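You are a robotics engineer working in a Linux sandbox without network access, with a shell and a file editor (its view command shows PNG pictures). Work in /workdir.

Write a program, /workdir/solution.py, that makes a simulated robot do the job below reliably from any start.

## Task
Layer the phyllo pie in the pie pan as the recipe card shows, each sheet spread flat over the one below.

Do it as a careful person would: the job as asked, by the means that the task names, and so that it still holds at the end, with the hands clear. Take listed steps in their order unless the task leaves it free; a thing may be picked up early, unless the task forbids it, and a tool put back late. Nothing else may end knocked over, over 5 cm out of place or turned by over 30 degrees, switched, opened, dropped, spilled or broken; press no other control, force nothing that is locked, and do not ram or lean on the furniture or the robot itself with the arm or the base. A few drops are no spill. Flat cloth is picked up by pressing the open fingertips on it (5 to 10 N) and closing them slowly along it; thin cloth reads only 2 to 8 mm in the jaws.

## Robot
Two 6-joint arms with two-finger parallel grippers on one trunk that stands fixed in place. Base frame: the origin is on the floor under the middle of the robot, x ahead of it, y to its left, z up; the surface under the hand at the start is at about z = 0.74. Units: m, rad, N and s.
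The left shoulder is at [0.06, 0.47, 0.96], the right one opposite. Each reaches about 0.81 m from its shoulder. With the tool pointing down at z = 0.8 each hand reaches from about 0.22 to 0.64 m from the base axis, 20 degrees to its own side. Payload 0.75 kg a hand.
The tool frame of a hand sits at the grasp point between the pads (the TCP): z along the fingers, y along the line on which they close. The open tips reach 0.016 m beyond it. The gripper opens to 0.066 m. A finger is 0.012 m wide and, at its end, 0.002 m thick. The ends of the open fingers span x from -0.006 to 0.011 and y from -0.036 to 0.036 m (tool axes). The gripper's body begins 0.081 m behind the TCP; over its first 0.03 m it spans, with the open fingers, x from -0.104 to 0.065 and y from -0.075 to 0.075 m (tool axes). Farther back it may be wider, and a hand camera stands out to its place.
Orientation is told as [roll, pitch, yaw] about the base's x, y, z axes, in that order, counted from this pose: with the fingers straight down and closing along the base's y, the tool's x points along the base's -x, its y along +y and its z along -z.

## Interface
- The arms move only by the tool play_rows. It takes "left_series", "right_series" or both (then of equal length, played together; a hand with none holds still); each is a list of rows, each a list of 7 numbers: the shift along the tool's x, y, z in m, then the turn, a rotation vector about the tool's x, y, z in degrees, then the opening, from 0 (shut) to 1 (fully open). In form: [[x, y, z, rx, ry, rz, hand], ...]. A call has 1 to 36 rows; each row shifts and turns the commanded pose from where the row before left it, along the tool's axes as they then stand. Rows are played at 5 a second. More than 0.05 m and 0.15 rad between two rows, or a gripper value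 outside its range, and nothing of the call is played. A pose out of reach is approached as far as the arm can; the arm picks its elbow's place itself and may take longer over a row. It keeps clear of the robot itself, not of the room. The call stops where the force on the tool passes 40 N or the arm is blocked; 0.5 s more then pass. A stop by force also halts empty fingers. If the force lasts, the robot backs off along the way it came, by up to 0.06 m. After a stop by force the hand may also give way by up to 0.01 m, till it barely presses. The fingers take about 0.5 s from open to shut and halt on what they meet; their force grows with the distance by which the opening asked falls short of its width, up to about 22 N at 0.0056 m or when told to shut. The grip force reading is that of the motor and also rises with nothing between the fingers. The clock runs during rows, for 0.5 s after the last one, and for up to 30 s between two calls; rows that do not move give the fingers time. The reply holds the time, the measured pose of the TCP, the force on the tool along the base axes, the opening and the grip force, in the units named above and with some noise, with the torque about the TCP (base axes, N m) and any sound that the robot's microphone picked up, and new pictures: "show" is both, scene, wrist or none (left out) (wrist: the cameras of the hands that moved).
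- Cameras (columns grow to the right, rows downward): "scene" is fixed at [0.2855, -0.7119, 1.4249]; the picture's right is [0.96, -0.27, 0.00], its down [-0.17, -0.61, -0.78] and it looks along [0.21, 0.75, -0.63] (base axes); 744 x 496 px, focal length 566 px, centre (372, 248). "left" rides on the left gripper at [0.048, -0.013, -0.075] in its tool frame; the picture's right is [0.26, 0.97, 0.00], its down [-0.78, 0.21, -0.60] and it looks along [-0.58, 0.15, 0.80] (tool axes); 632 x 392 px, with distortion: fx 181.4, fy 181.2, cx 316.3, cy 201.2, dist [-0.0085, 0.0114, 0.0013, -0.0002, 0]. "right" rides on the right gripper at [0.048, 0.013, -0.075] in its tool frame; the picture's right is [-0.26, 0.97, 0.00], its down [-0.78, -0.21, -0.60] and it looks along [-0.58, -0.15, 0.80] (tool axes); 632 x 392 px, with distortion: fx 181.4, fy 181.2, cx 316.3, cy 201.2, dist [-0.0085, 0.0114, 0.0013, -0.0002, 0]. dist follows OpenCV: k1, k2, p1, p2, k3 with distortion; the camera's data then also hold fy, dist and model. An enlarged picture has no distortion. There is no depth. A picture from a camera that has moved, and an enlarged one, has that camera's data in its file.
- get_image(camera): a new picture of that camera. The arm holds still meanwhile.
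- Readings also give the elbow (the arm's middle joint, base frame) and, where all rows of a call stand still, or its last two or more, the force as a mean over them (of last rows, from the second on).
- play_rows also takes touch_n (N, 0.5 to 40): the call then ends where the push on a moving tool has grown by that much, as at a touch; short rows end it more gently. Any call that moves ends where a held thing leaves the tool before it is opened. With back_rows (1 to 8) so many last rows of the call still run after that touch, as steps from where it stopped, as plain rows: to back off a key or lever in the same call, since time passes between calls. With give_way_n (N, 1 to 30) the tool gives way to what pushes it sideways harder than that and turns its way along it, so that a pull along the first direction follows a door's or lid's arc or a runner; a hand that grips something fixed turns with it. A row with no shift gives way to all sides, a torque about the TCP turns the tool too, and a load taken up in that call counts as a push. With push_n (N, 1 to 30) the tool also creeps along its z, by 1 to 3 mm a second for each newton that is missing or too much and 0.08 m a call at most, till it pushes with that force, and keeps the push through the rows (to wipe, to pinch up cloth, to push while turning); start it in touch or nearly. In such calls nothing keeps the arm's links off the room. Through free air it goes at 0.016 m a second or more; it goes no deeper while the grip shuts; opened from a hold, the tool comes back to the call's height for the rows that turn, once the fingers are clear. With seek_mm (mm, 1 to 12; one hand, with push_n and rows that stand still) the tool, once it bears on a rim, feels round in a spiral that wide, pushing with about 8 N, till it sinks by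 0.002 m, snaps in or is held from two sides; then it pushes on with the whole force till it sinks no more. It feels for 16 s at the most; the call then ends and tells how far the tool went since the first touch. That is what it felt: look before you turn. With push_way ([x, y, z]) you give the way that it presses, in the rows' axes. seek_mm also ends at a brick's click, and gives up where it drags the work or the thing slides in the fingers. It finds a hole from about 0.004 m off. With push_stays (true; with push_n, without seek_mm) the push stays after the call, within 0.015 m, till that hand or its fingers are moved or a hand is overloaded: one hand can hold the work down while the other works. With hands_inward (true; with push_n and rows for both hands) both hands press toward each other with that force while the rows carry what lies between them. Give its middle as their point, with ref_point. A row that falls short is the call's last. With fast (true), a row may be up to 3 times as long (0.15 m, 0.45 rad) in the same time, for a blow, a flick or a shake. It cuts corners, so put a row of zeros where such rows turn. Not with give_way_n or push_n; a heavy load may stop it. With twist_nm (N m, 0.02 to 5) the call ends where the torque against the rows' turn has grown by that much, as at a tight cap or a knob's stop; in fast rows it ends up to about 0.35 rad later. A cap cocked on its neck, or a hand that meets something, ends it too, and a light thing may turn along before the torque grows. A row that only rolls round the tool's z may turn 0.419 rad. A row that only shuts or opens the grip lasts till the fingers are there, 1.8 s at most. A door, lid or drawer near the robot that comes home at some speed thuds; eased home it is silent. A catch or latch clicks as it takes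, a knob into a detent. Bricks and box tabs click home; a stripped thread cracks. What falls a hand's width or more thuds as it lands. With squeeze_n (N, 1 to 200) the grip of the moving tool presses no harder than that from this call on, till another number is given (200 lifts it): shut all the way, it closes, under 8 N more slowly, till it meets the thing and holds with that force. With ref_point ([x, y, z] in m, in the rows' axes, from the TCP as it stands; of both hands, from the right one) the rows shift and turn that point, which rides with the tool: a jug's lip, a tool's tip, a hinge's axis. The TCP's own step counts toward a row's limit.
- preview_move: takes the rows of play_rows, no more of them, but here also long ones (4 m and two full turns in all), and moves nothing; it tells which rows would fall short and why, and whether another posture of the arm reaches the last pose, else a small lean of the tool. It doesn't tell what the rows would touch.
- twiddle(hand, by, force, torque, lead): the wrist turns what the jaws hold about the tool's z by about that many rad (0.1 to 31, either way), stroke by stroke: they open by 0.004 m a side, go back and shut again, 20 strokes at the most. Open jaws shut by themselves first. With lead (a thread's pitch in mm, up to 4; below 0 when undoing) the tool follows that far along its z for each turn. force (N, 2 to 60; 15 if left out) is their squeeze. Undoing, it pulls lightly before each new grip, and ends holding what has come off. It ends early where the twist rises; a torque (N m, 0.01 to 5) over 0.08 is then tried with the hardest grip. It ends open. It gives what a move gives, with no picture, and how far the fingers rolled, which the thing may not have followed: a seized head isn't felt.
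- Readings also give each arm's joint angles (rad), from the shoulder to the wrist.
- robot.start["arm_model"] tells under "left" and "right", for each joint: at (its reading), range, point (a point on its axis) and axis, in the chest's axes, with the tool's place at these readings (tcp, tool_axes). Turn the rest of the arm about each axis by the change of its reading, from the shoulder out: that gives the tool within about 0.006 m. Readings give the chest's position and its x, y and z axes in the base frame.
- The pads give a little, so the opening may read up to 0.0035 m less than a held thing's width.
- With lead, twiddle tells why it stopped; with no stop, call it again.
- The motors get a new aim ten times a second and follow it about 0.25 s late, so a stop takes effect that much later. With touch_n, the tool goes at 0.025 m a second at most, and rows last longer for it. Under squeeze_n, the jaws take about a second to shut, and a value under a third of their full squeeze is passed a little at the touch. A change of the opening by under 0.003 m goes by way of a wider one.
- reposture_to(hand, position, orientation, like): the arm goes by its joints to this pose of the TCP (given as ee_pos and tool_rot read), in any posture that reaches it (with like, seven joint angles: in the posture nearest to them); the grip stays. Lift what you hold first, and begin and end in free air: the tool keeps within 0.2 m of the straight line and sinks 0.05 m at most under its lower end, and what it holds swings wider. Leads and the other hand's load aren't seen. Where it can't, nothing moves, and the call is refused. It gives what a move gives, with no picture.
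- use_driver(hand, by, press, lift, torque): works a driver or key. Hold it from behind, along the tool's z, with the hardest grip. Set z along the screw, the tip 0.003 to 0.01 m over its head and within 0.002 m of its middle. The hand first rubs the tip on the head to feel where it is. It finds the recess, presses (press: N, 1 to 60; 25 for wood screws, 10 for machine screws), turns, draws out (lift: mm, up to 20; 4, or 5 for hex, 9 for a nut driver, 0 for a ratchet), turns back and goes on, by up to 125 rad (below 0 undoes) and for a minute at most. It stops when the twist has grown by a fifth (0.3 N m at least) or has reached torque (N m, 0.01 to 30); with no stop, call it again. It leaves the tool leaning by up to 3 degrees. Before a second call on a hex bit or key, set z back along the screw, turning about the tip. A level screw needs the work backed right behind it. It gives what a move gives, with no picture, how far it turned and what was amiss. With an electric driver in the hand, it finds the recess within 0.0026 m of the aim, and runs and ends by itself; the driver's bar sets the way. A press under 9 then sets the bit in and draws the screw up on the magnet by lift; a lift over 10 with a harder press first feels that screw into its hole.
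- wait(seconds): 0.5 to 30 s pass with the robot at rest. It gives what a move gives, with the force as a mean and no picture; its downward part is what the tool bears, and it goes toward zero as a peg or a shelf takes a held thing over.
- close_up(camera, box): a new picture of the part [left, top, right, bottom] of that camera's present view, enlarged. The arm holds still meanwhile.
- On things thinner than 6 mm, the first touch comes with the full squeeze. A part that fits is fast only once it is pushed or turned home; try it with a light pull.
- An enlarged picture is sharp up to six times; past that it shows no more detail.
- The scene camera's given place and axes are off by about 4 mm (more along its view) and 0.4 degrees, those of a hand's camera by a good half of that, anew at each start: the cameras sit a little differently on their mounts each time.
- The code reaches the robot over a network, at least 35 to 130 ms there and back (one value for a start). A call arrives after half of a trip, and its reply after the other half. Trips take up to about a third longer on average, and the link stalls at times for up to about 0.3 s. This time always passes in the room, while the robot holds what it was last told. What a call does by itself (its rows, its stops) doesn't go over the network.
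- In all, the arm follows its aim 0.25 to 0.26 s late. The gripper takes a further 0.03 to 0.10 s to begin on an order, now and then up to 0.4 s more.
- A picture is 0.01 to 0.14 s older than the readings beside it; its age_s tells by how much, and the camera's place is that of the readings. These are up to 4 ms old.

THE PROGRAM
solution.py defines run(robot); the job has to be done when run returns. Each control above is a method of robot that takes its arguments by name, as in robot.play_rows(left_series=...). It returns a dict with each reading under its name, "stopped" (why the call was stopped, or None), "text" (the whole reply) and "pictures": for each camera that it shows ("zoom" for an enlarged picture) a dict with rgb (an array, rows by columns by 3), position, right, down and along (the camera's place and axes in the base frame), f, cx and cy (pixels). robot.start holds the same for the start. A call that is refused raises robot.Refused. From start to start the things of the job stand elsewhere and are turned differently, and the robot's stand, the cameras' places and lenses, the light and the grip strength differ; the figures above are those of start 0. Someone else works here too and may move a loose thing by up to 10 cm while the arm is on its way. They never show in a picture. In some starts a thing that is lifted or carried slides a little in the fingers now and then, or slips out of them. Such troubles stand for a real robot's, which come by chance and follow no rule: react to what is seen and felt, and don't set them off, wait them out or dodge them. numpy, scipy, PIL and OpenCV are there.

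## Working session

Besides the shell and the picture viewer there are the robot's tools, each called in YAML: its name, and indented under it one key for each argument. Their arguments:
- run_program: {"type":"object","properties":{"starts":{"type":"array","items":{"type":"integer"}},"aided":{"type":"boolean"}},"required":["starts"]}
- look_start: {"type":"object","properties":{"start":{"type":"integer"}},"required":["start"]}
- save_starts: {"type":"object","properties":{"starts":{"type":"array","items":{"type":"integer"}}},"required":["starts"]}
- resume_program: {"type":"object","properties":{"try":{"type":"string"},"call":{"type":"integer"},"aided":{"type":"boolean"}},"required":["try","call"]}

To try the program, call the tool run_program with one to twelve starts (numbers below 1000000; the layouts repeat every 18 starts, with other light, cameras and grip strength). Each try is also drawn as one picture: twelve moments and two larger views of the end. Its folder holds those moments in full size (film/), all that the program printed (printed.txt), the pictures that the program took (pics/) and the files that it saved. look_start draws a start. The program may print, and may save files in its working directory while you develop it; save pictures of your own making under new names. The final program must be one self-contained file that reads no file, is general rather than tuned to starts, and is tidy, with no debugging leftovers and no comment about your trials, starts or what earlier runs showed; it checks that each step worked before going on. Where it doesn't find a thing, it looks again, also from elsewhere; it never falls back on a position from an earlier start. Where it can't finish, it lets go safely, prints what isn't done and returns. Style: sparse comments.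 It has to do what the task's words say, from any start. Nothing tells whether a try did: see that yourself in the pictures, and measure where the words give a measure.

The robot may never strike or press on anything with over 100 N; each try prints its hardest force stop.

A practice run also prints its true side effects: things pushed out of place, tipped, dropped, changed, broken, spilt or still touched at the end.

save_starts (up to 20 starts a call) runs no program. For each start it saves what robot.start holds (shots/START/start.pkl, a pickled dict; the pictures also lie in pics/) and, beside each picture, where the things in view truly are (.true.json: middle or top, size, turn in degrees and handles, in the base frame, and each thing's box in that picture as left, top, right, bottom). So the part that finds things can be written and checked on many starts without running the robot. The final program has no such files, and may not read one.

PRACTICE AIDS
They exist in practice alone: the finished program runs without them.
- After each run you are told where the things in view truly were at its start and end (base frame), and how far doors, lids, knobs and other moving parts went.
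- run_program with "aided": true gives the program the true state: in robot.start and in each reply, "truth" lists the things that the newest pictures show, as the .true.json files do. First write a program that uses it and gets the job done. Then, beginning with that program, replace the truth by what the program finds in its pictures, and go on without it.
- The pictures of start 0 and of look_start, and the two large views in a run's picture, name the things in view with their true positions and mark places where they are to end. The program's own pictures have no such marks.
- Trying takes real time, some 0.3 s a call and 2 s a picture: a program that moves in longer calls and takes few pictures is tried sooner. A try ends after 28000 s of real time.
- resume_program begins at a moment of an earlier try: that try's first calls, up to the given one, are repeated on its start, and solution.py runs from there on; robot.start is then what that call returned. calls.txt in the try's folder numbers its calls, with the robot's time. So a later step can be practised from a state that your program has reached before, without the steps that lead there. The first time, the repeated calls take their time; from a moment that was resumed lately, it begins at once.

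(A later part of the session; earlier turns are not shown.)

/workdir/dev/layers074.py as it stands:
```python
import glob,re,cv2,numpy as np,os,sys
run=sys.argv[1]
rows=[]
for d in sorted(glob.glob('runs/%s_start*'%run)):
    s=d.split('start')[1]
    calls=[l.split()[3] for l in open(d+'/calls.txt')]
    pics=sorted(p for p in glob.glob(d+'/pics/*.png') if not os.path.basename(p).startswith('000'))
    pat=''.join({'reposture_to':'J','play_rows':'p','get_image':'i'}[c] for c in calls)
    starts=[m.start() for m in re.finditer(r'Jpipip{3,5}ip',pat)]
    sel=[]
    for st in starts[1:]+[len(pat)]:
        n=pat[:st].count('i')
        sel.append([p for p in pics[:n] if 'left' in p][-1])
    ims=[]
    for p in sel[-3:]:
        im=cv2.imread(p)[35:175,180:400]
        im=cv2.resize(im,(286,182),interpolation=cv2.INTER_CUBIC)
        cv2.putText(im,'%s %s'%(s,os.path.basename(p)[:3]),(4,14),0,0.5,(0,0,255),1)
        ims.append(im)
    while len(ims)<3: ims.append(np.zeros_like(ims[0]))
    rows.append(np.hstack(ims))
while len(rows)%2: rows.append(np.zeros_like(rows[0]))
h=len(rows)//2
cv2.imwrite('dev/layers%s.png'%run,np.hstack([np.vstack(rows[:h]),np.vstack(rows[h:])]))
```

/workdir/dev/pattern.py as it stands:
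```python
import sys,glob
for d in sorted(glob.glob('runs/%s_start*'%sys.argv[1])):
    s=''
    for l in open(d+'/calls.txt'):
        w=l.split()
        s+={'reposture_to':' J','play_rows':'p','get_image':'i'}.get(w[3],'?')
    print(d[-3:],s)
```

View /workdir/dev/layers081.png

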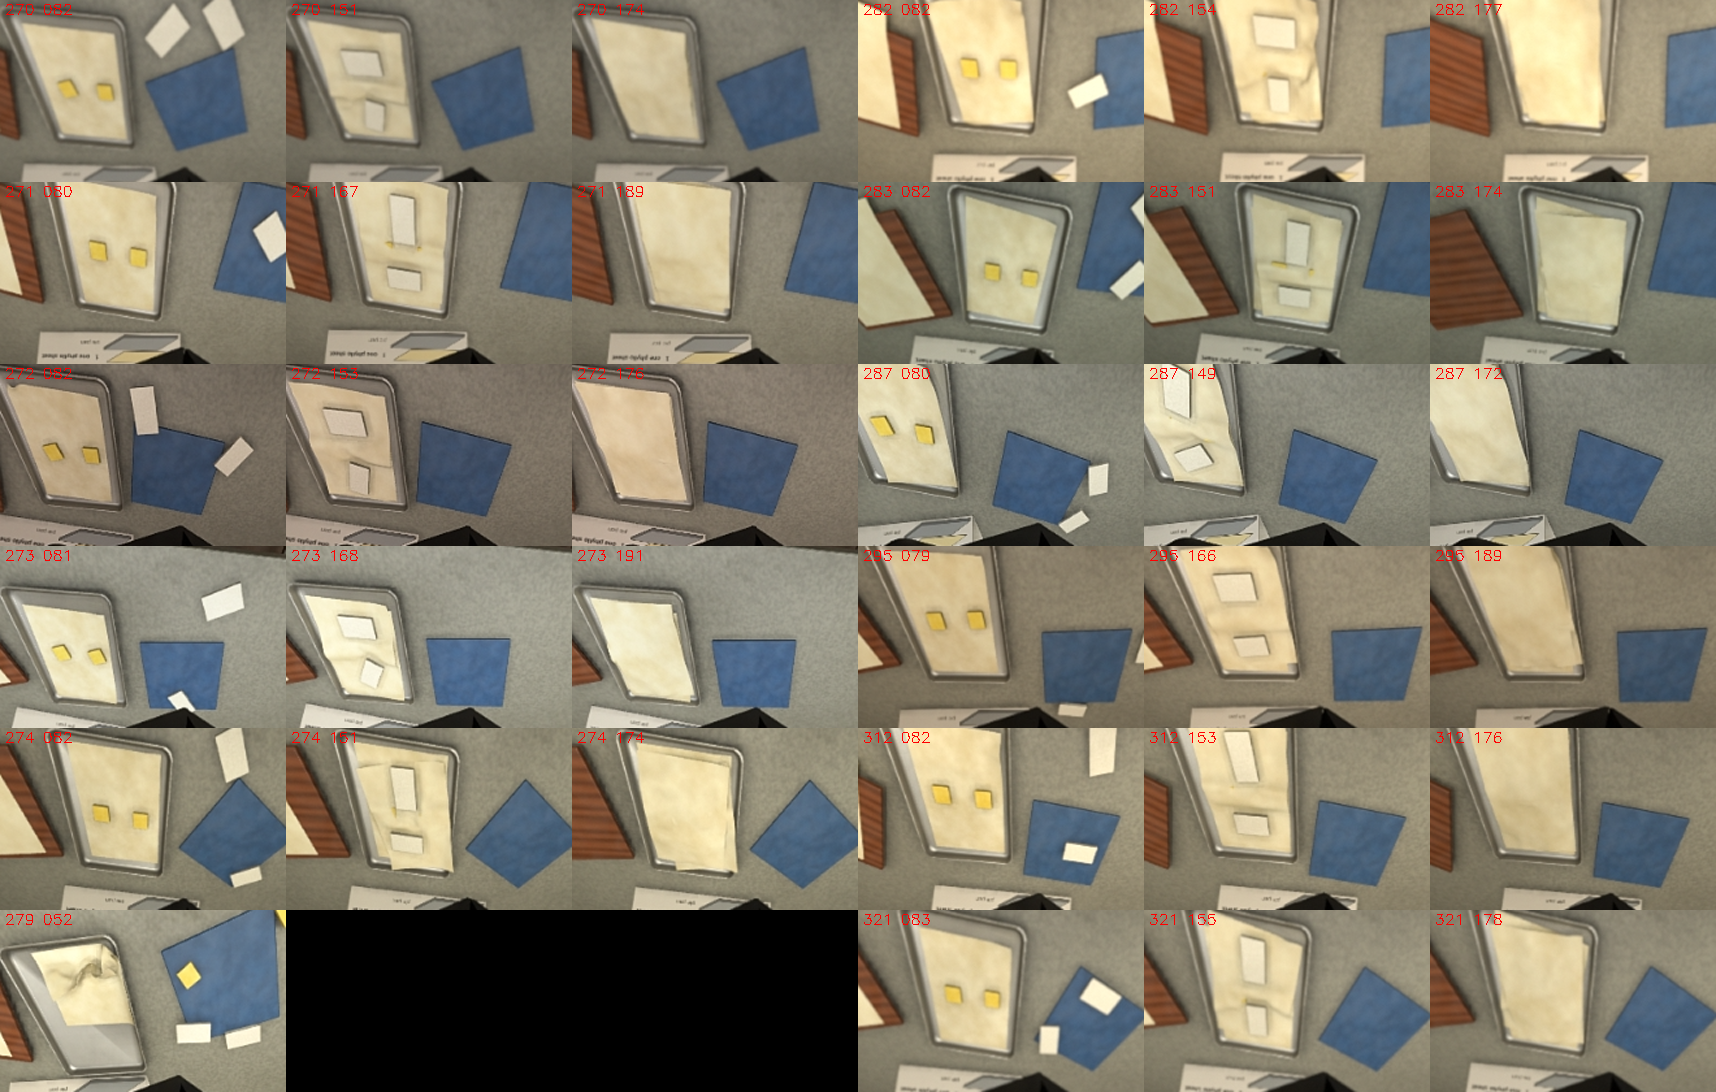

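View /workdir/dev/f279.png

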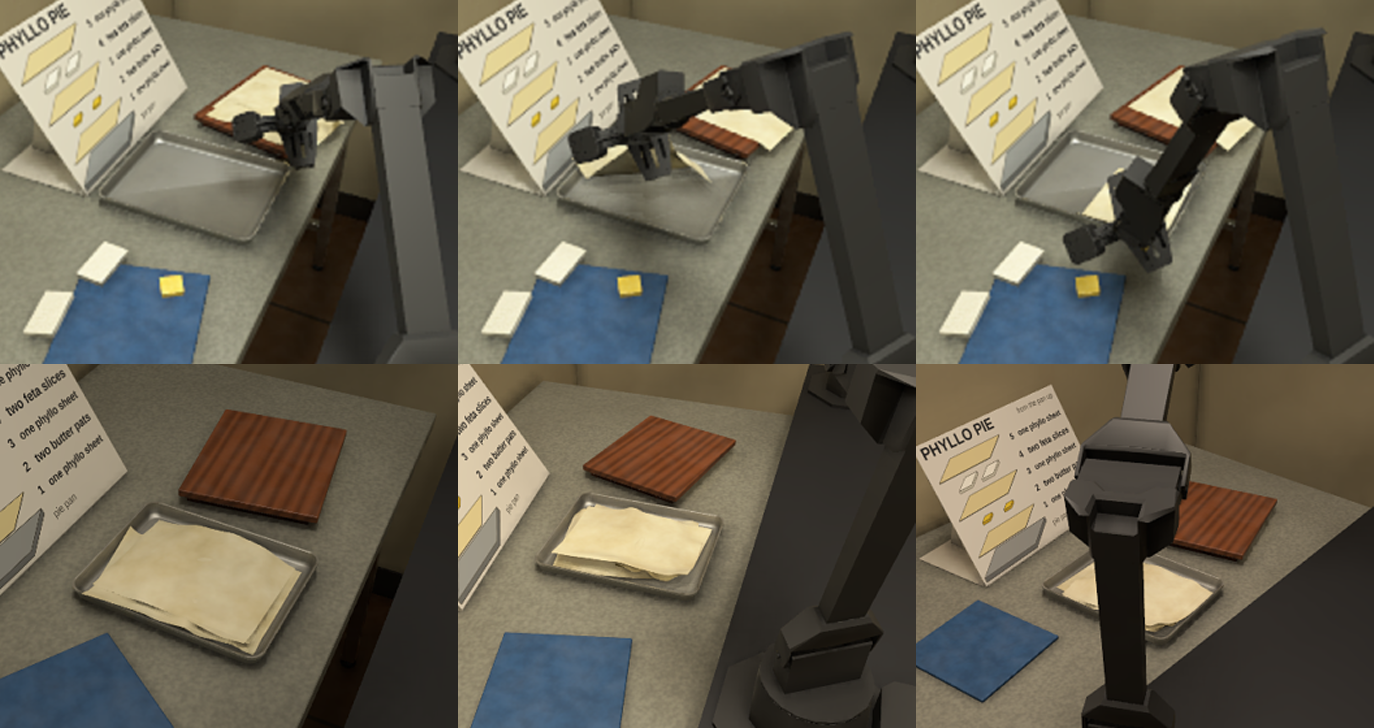

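run_program:
  starts: [455,278,280,281,284,286]

```text
start 455: the program ran to its end; ended at 258 s after 151 calls; force stops 0; side effects: none; picture: runs/082_start455/film.png
truly, at the start (base frame, m): half phyllo sheet middle [0.387, -0.363, 0.77], its own corners [[0.263, -0.279, 0.763], [0.27, -0.457, 0.763], [0.512, -0.447, 0.77], [0.504, -0.269, 0.77]], 100% lying open; half phyllo sheet middle [0.385, -0.328, 0.77], its own corners [[0.262, -0.245, 0.762], [0.269, -0.422, 0.763], [0.51, -0.412, 0.771], [0.503, -0.234, 0.77]], 100% lying open; half phyllo sheet middle [0.384, -0.293, 0.77], its own corners [[0.26, -0.21, 0.762], [0.267, -0.387, 0.764], [0.509, -0.377, 0.771], [0.501, -0.199, 0.77]], 100% lying open; butter pat middle [0.285, 0.137, 0.745], turned -105.0 degrees; butter pat middle [0.583, 0.34, 0.753], turned -33.0 degrees; feta slice middle [0.321, 0.291, 0.745], turned -64.0 degrees; feta slice middle [0.578, 0.145, 0.753], turned -166.0 degrees; pie pan middle [0.472, -0.052, 0.752], turned -90.0 degrees; dough board middle [0.405, -0.327, 0.755], turned -88.0 degrees; filling board middle [0.511, 0.243, 0.744], turned -91.0 degrees
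truly, at the end (base frame, m): half phyllo sheet middle [0.469, -0.051, 0.755], its own corners [[0.351, 0.033, 0.774], [0.348, -0.138, 0.745], [0.589, -0.14, 0.746], [0.59, 0.037, 0.744]], 100% lying open; half phyllo sheet middle [0.466, -0.051, 0.749], its own corners [[0.351, 0.032, 0.773], [0.344, -0.136, 0.745], [0.581, -0.144, 0.747], [0.589, 0.033, 0.744]], 100% lying open; half phyllo sheet middle [0.471, -0.064, 0.745], its own corners [[0.36, 0.038, 0.744], [0.34, -0.139, 0.744], [0.581, -0.161, 0.759], [0.601, 0.011, 0.744]], 100% lying open; pie pan middle [0.472, -0.052, 0.752], turned -90.0 degrees
The pie is layered.

start 278: the program ran to its end; ended at 259 s after 159 calls; force stops 0; side effects: none; picture: runs/082_start278/film.png
truly, at the start (base frame, m): half phyllo sheet middle [0.522, -0.358, 0.77], its own corners [[0.407, -0.262, 0.763], [0.397, -0.44, 0.763], [0.639, -0.454, 0.77], [0.649, -0.276, 0.77]], 100% lying open; half phyllo sheet middle [0.524, -0.323, 0.77], its own corners [[0.41, -0.228, 0.762], [0.399, -0.405, 0.763], [0.641, -0.419, 0.771], [0.651, -0.241, 0.77]], 100% lying open; half phyllo sheet middle [0.526, -0.288, 0.77], its own corners [[0.411, -0.193, 0.762], [0.401, -0.37, 0.764], [0.643, -0.384, 0.771], [0.653, -0.206, 0.77]], 100% lying open; butter pat middle [0.358, 0.191, 0.75], turned -44.0 degrees; butter pat middle [0.405, 0.131, 0.753], turned -3.0 degrees; feta slice middle [0.404, 0.354, 0.75], turned 81.0 degrees; feta slice middle [0.526, 0.308, 0.753], turned -128.0 degrees; pie pan middle [0.506, -0.039, 0.752], turned -92.0 degrees; dough board middle [0.544, -0.324, 0.755], turned -93.0 degrees; filling board middle [0.469, 0.234, 0.744], turned -81.0 degrees
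truly, at the end (base frame, m): half phyllo sheet middle [0.502, -0.038, 0.754], its own corners [[0.384, 0.052, 0.764], [0.38, -0.124, 0.746], [0.622, -0.128, 0.745], [0.624, 0.049, 0.745]], 100% lying open; half phyllo sheet middle [0.504, -0.039, 0.748], its own corners [[0.385, 0.05, 0.751], [0.384, -0.128, 0.745], [0.623, -0.129, 0.744], [0.624, 0.049, 0.744]], 100% lying open; half phyllo sheet middle [0.49, -0.048, 0.745], its own corners [[0.38, 0.052, 0.745], [0.362, -0.124, 0.752], [0.603, -0.148, 0.745], [0.62, 0.029, 0.744]], 100% lying open; pie pan middle [0.505, -0.039, 0.752], turned -92.0 degrees
The pie is layered.

start 280: the program ran to its end; ended at 273 s after 166 calls; force stops 0; side effects: none; picture: runs/082_start280/film.png
truly, at the start (base frame, m): half phyllo sheet middle [0.472, -0.262, 0.77], its own corners [[0.387, -0.138, 0.763], [0.33, -0.307, 0.763], [0.558, -0.385, 0.77], [0.616, -0.217, 0.77]], 100% lying open; half phyllo sheet middle [0.484, -0.229, 0.77], its own corners [[0.399, -0.106, 0.762], [0.341, -0.274, 0.763], [0.57, -0.352, 0.771], [0.627, -0.184, 0.77]], 100% lying open; half phyllo sheet middle [0.495, -0.195, 0.77], its own corners [[0.41, -0.072, 0.762], [0.352, -0.241, 0.764], [0.581, -0.319, 0.771], [0.639, -0.151, 0.77]], 100% lying open; butter pat middle [0.449, 0.283, 0.753], turned -161.0 degrees; butter pat middle [0.602, 0.287, 0.745], turned -123.0 degrees; feta slice middle [0.561, 0.392, 0.751], turned 132.0 degrees; feta slice middle [0.371, 0.487, 0.75], turned -51.0 degrees; pie pan middle [0.534, 0.085, 0.752], turned -97.0 degrees; filling board middle [0.441, 0.361, 0.744], turned -90.0 degrees; dough board middle [0.503, -0.235, 0.755], turned -109.0 degrees
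truly, at the end (base frame, m): half phyllo sheet middle [0.529, 0.088, 0.756], its own corners [[0.426, 0.193, 0.766], [0.396, 0.021, 0.745], [0.632, -0.018, 0.745], [0.661, 0.154, 0.745]], 100% lying open; half phyllo sheet middle [0.538, 0.09, 0.748], its own corners [[0.428, 0.187, 0.749], [0.413, 0.011, 0.748], [0.647, -0.01, 0.745], [0.666, 0.167, 0.744]], 100% lying open; half phyllo sheet middle [0.539, 0.07, 0.745], its own corners [[0.423, 0.164, 0.745], [0.414, -0.01, 0.758], [0.656, -0.025, 0.744], [0.664, 0.153, 0.744]], 100% lying open; pie pan middle [0.534, 0.085, 0.752], turned -97.0 degrees
The pie is layered.

start 281: the program ran to its end; ended at 259 s after 142 calls; force stops 0; side effects: none; picture: runs/082_start281/film.png
truly, at the start (base frame, m): half phyllo sheet middle [0.527, -0.33, 0.77], its own corners [[0.388, -0.275, 0.763], [0.433, -0.447, 0.763], [0.667, -0.385, 0.77], [0.622, -0.213, 0.77]], 100% lying open; half phyllo sheet middle [0.518, -0.297, 0.77], its own corners [[0.379, -0.241, 0.762], [0.424, -0.413, 0.763], [0.658, -0.352, 0.771], [0.613, -0.179, 0.77]], 100% lying open; half phyllo sheet middle [0.509, -0.263, 0.77], its own corners [[0.37, -0.207, 0.762], [0.415, -0.379, 0.764], [0.649, -0.318, 0.771], [0.604, -0.146, 0.77]], 100% lying open; butter pat middle [0.554, 0.422, 0.745], turned 11.0 degrees; butter pat middle [0.571, 0.327, 0.753], turned 43.0 degrees; feta slice middle [0.344, 0.305, 0.745], turned -21.0 degrees; feta slice middle [0.44, 0.23, 0.753], turned 20.0 degrees; pie pan middle [0.472, 0.032, 0.752], turned -88.0 degrees; filling board middle [0.5, 0.27, 0.744], turned -90.0 degrees; dough board middle [0.538, -0.291, 0.755], turned -75.0 degrees
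truly, at the end (base frame, m): half phyllo sheet middle [0.482, 0.044, 0.753], its own corners [[0.351, 0.115, 0.747], [0.374, -0.059, 0.745], [0.612, -0.028, 0.744], [0.588, 0.145, 0.756]], 100% lying open; half phyllo sheet middle [0.475, 0.037, 0.747], its own corners [[0.351, 0.116, 0.747], [0.364, -0.061, 0.745], [0.6, -0.043, 0.745], [0.586, 0.135, 0.744]], 100% lying open; half phyllo sheet middle [0.481, 0.028, 0.744], its own corners [[0.359, 0.116, 0.747], [0.36, -0.062, 0.744], [0.603, -0.061, 0.744], [0.601, 0.117, 0.744]], 100% lying open; pie pan middle [0.472, 0.032, 0.752], turned -88.0 degrees
The pie is layered.

start 284: the program ran to its end; ended at 301 s after 168 calls; force stops 0; side effects: none; picture: runs/082_start284/film.png
truly, at the start (base frame, m): half phyllo sheet middle [0.446, -0.266, 0.77], its own corners [[0.336, -0.164, 0.763], [0.317, -0.341, 0.763], [0.557, -0.368, 0.77], [0.577, -0.191, 0.77]], 100% lying open; half phyllo sheet middle [0.45, -0.231, 0.77], its own corners [[0.34, -0.13, 0.762], [0.321, -0.306, 0.763], [0.561, -0.333, 0.771], [0.58, -0.156, 0.77]], 100% lying open; half phyllo sheet middle [0.454, -0.196, 0.77], its own corners [[0.344, -0.095, 0.762], [0.324, -0.272, 0.764], [0.565, -0.298, 0.771], [0.584, -0.121, 0.77]], 100% lying open; butter pat middle [0.394, 0.444, 0.745], turned 80.0 degrees; butter pat middle [0.581, 0.396, 0.753], turned 77.0 degrees; feta slice middle [0.667, 0.373, 0.752], turned 24.0 degrees; feta slice middle [0.436, 0.303, 0.75], turned -120.0 degrees; pie pan middle [0.509, 0.073, 0.752], turned -98.0 degrees; filling board middle [0.56, 0.367, 0.744], turned -81.0 degrees; dough board middle [0.47, -0.233, 0.755], turned -96.0 degrees
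truly, at the end (base frame, m): half phyllo sheet middle [0.514, 0.082, 0.755], its own corners [[0.399, 0.176, 0.762], [0.39, 0.0, 0.745], [0.63, -0.012, 0.744], [0.637, 0.164, 0.751]], 100% lying open; half phyllo sheet middle [0.512, 0.075, 0.747], its own corners [[0.406, 0.175, 0.754], [0.385, -0.001, 0.745], [0.622, -0.026, 0.744], [0.639, 0.151, 0.745]], 100% lying open; half phyllo sheet middle [0.515, 0.077, 0.744], its own corners [[0.404, 0.175, 0.755], [0.386, -0.001, 0.744], [0.628, -0.022, 0.744], [0.644, 0.155, 0.744]], 100% lying open; pie pan middle [0.509, 0.073, 0.752], turned -98.0 degrees
The pie is layered.

start 286: the program ran to its end; ended at 67 s after 48 calls; force stops 0; side effects: none; picture: runs/082_start286/film.png
truly, at the start (base frame, m): half phyllo sheet middle [0.414, -0.272, 0.77], its own corners [[0.293, -0.184, 0.763], [0.294, -0.362, 0.763], [0.536, -0.361, 0.77], [0.535, -0.183, 0.77]], 100% lying open; half phyllo sheet middle [0.414, -0.237, 0.77], its own corners [[0.294, -0.149, 0.762], [0.294, -0.327, 0.763], [0.536, -0.326, 0.771], [0.535, -0.148, 0.77]], 100% lying open; half phyllo sheet middle [0.414, -0.202, 0.77], its own corners [[0.293, -0.114, 0.762], [0.294, -0.292, 0.764], [0.535, -0.291, 0.771], [0.535, -0.113, 0.77]], 100% lying open; butter pat middle [0.307, 0.503, 0.745], turned -55.0 degrees; butter pat middle [0.599, 0.248, 0.745], turned 128.0 degrees; feta slice middle [0.449, 0.488, 0.751], turned -121.0 degrees; feta slice middle [0.312, 0.26, 0.75], turned -107.0 degrees; pie pan middle [0.483, 0.081, 0.752], turned -88.0 degrees; filling board middle [0.45, 0.37, 0.744], turned -90.0 degrees; dough board middle [0.434, -0.237, 0.755], turned -90.0 degrees; recipe card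 middle [0.745, 0.089, 0.873], turned -90.0 degrees
truly, at the end (base frame, m): half phyllo sheet middle [0.414, -0.272, 0.77], its own corners [[0.293, -0.184, 0.763], [0.294, -0.362, 0.763], [0.536, -0.361, 0.77], [0.535, -0.183, 0.77]], 100% lying open; half phyllo sheet middle [0.414, -0.237, 0.77], its own corners [[0.294, -0.148, 0.764], [0.293, -0.326, 0.764], [0.535, -0.326, 0.771], [0.536, -0.148, 0.77]], 100% lying open; half phyllo sheet middle [0.447, 0.082, 0.745], its own corners [[0.364, 0.163, 0.744], [0.379, -0.013, 0.744], [0.561, 0.004, 0.744], [0.544, 0.181, 0.744]], 80% lying open; butter pat middle [0.307, 0.503, 0.745], turned -55.0 degrees; butter pat middle [0.599, 0.248, 0.745], turned 128.0 degrees; feta slice middle [0.449, 0.488, 0.751], turned -121.0 degrees; feta slice middle [0.312, 0.26, 0.75], turned -107.0 degrees; pie pan middle [0.483, 0.081, 0.752], turned -88.0 degrees
Stopped: cannot see the sheet lie spread in the pan. Not done: sheet, butter, sheet, feta, sheet.
```

```bash
cd /workdir && md5sum solution.py && python3 dev/pattern.py 082; python3 dev/layers074.py 082; cat dev/abort.py
```

```text
d906ff3cea3dc93ae6d64e12fa138c1f  solution.py
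278  Jp Jpii Jpipippppipppppp Jpiiii Jpipip Jp Jpii Jpipipppppppp Jpii Jpipipppppppp Jpii Jp Jpii Jpipippppipppppp Jpiiii Jpipipppppppp Jpii Jpipippppppppp Jpiiii Jpipippppipppppp Jpii
280  Jp Jpii Jpipippppipppppp Jpiiii Jpipippppppppp Jpii Jpipipppppp Jp Jpii Jpipippppppppp Jpii Jp Jpii Jpipippppipppppp Jpiiii Jpipippppppppp Jpii Jpipipppppppp Jpiiii Jpipippppipppppp Jpii
281  Jp Jpii Jpipippppipppppp Jpiiii Jpipipppppppp Jpii Jpipipppppppp Jpiiii Jpipippppipppppp Jpiiii Jpipipppppppp Jpii Jpipipppppppp Jpiiii Jpipippppipppppp Jpii
284  Jp Jpii Jpipippppipppppp Jpiiii Jpipipppppppp Jpii Jpipippppppppppp Jp Jpii Jpipipppppppp Jpii Jp Jpii Jpipippppipppppp Jpiiii Jpipipppppppp Jpii Jpipipppppppp Jpiiii Jpipippppipppppp Jpii
286  Jp Jpii Jpipippppipppppp Jpii Jp Jpii Jp Jpii Jp Jpii Jp Jp
455  Jp Jpii Jpipippppipppppp Jpiiii Jpipippppppppp Jpii Jp Jpii Jpipipppppppp Jp Jpiiii Jpipippppipppppp Jpiiii Jpipipppppppp Jpii Jpipipppppppp Jpiiii Jpipippppipppppp Jpii
import glob,re,cv2,numpy as np,os
rows=[]
for s in (225,226,227,232,234,236):
    d='runs/074_start%d'%s
    calls=[l.split()[3] for l in open(d+'/calls.txt')]
    pics=sorted(p for p in glob.glob(d+'/pics/*.png') if not os.path.basename(p).startswith('000'))
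    pat=''.join({'reposture_to':'J','play_rows':'p','get_image':'i'}[c] for c in calls)
    m=re.search(r'JpipipJpJpii|JpipippppppJpJpii',pat)
    n=pat[:m.start()].count('i')
    left=[p for p in pics[:n] if 'left' in p][-1]
    sel=[left,pics[n],pics[n+1],pics[n+2]]
    print(s,m.start(),[os.path.basename(p) for p in sel])
    ims=[]
    for k,p in enumerate(sel):
        im=cv2.imread(p)
        im=im[20:220,150:470] if k in (0,3) else im[0:250,100:500]
        im=cv2.resize(im,(400,250),interpolation=cv2.INTER_CUBIC)
        cv2.putText(im,'%d %s'%(s,os.path.basename(p)[:3]),(4,14),0,0.5,(0,0,255),1)
        ims.append(im)
    rows.append(np.hstack(ims))
cv2.imwrite('dev/abort074.png',np.vstack(rows))
```

View /workdir/dev/layers082.png

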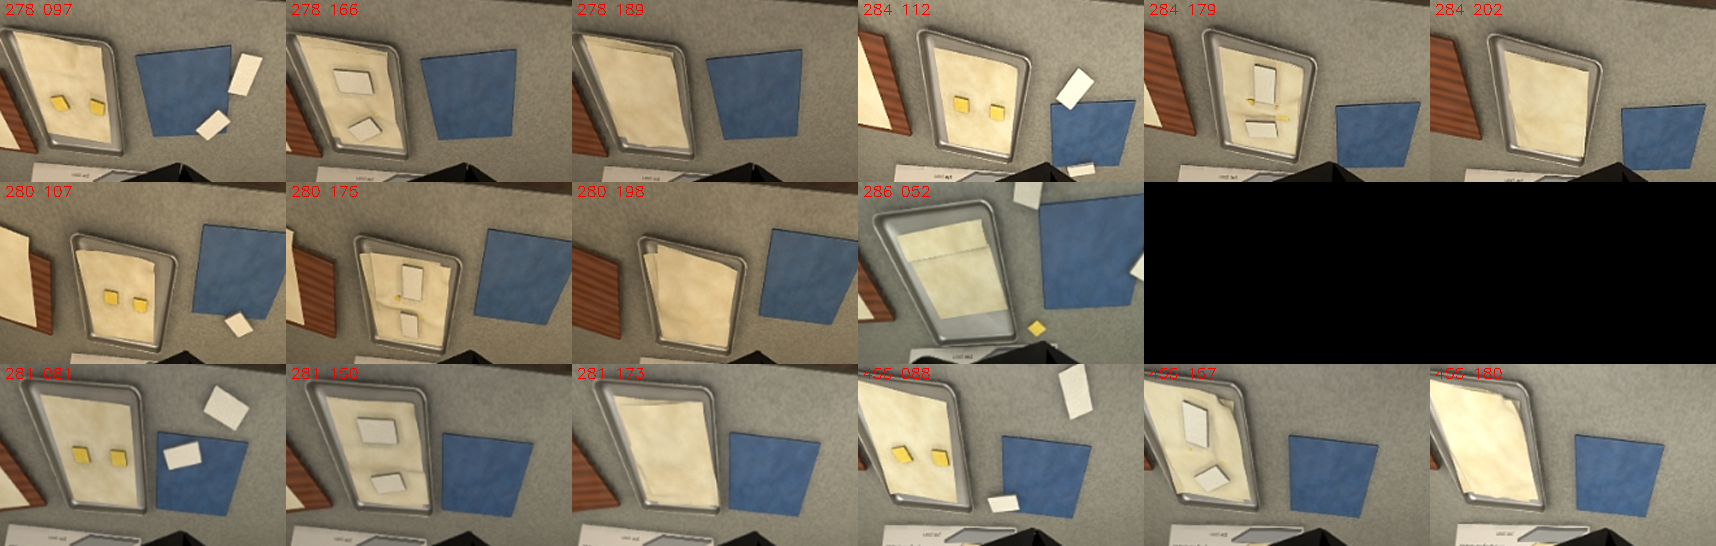

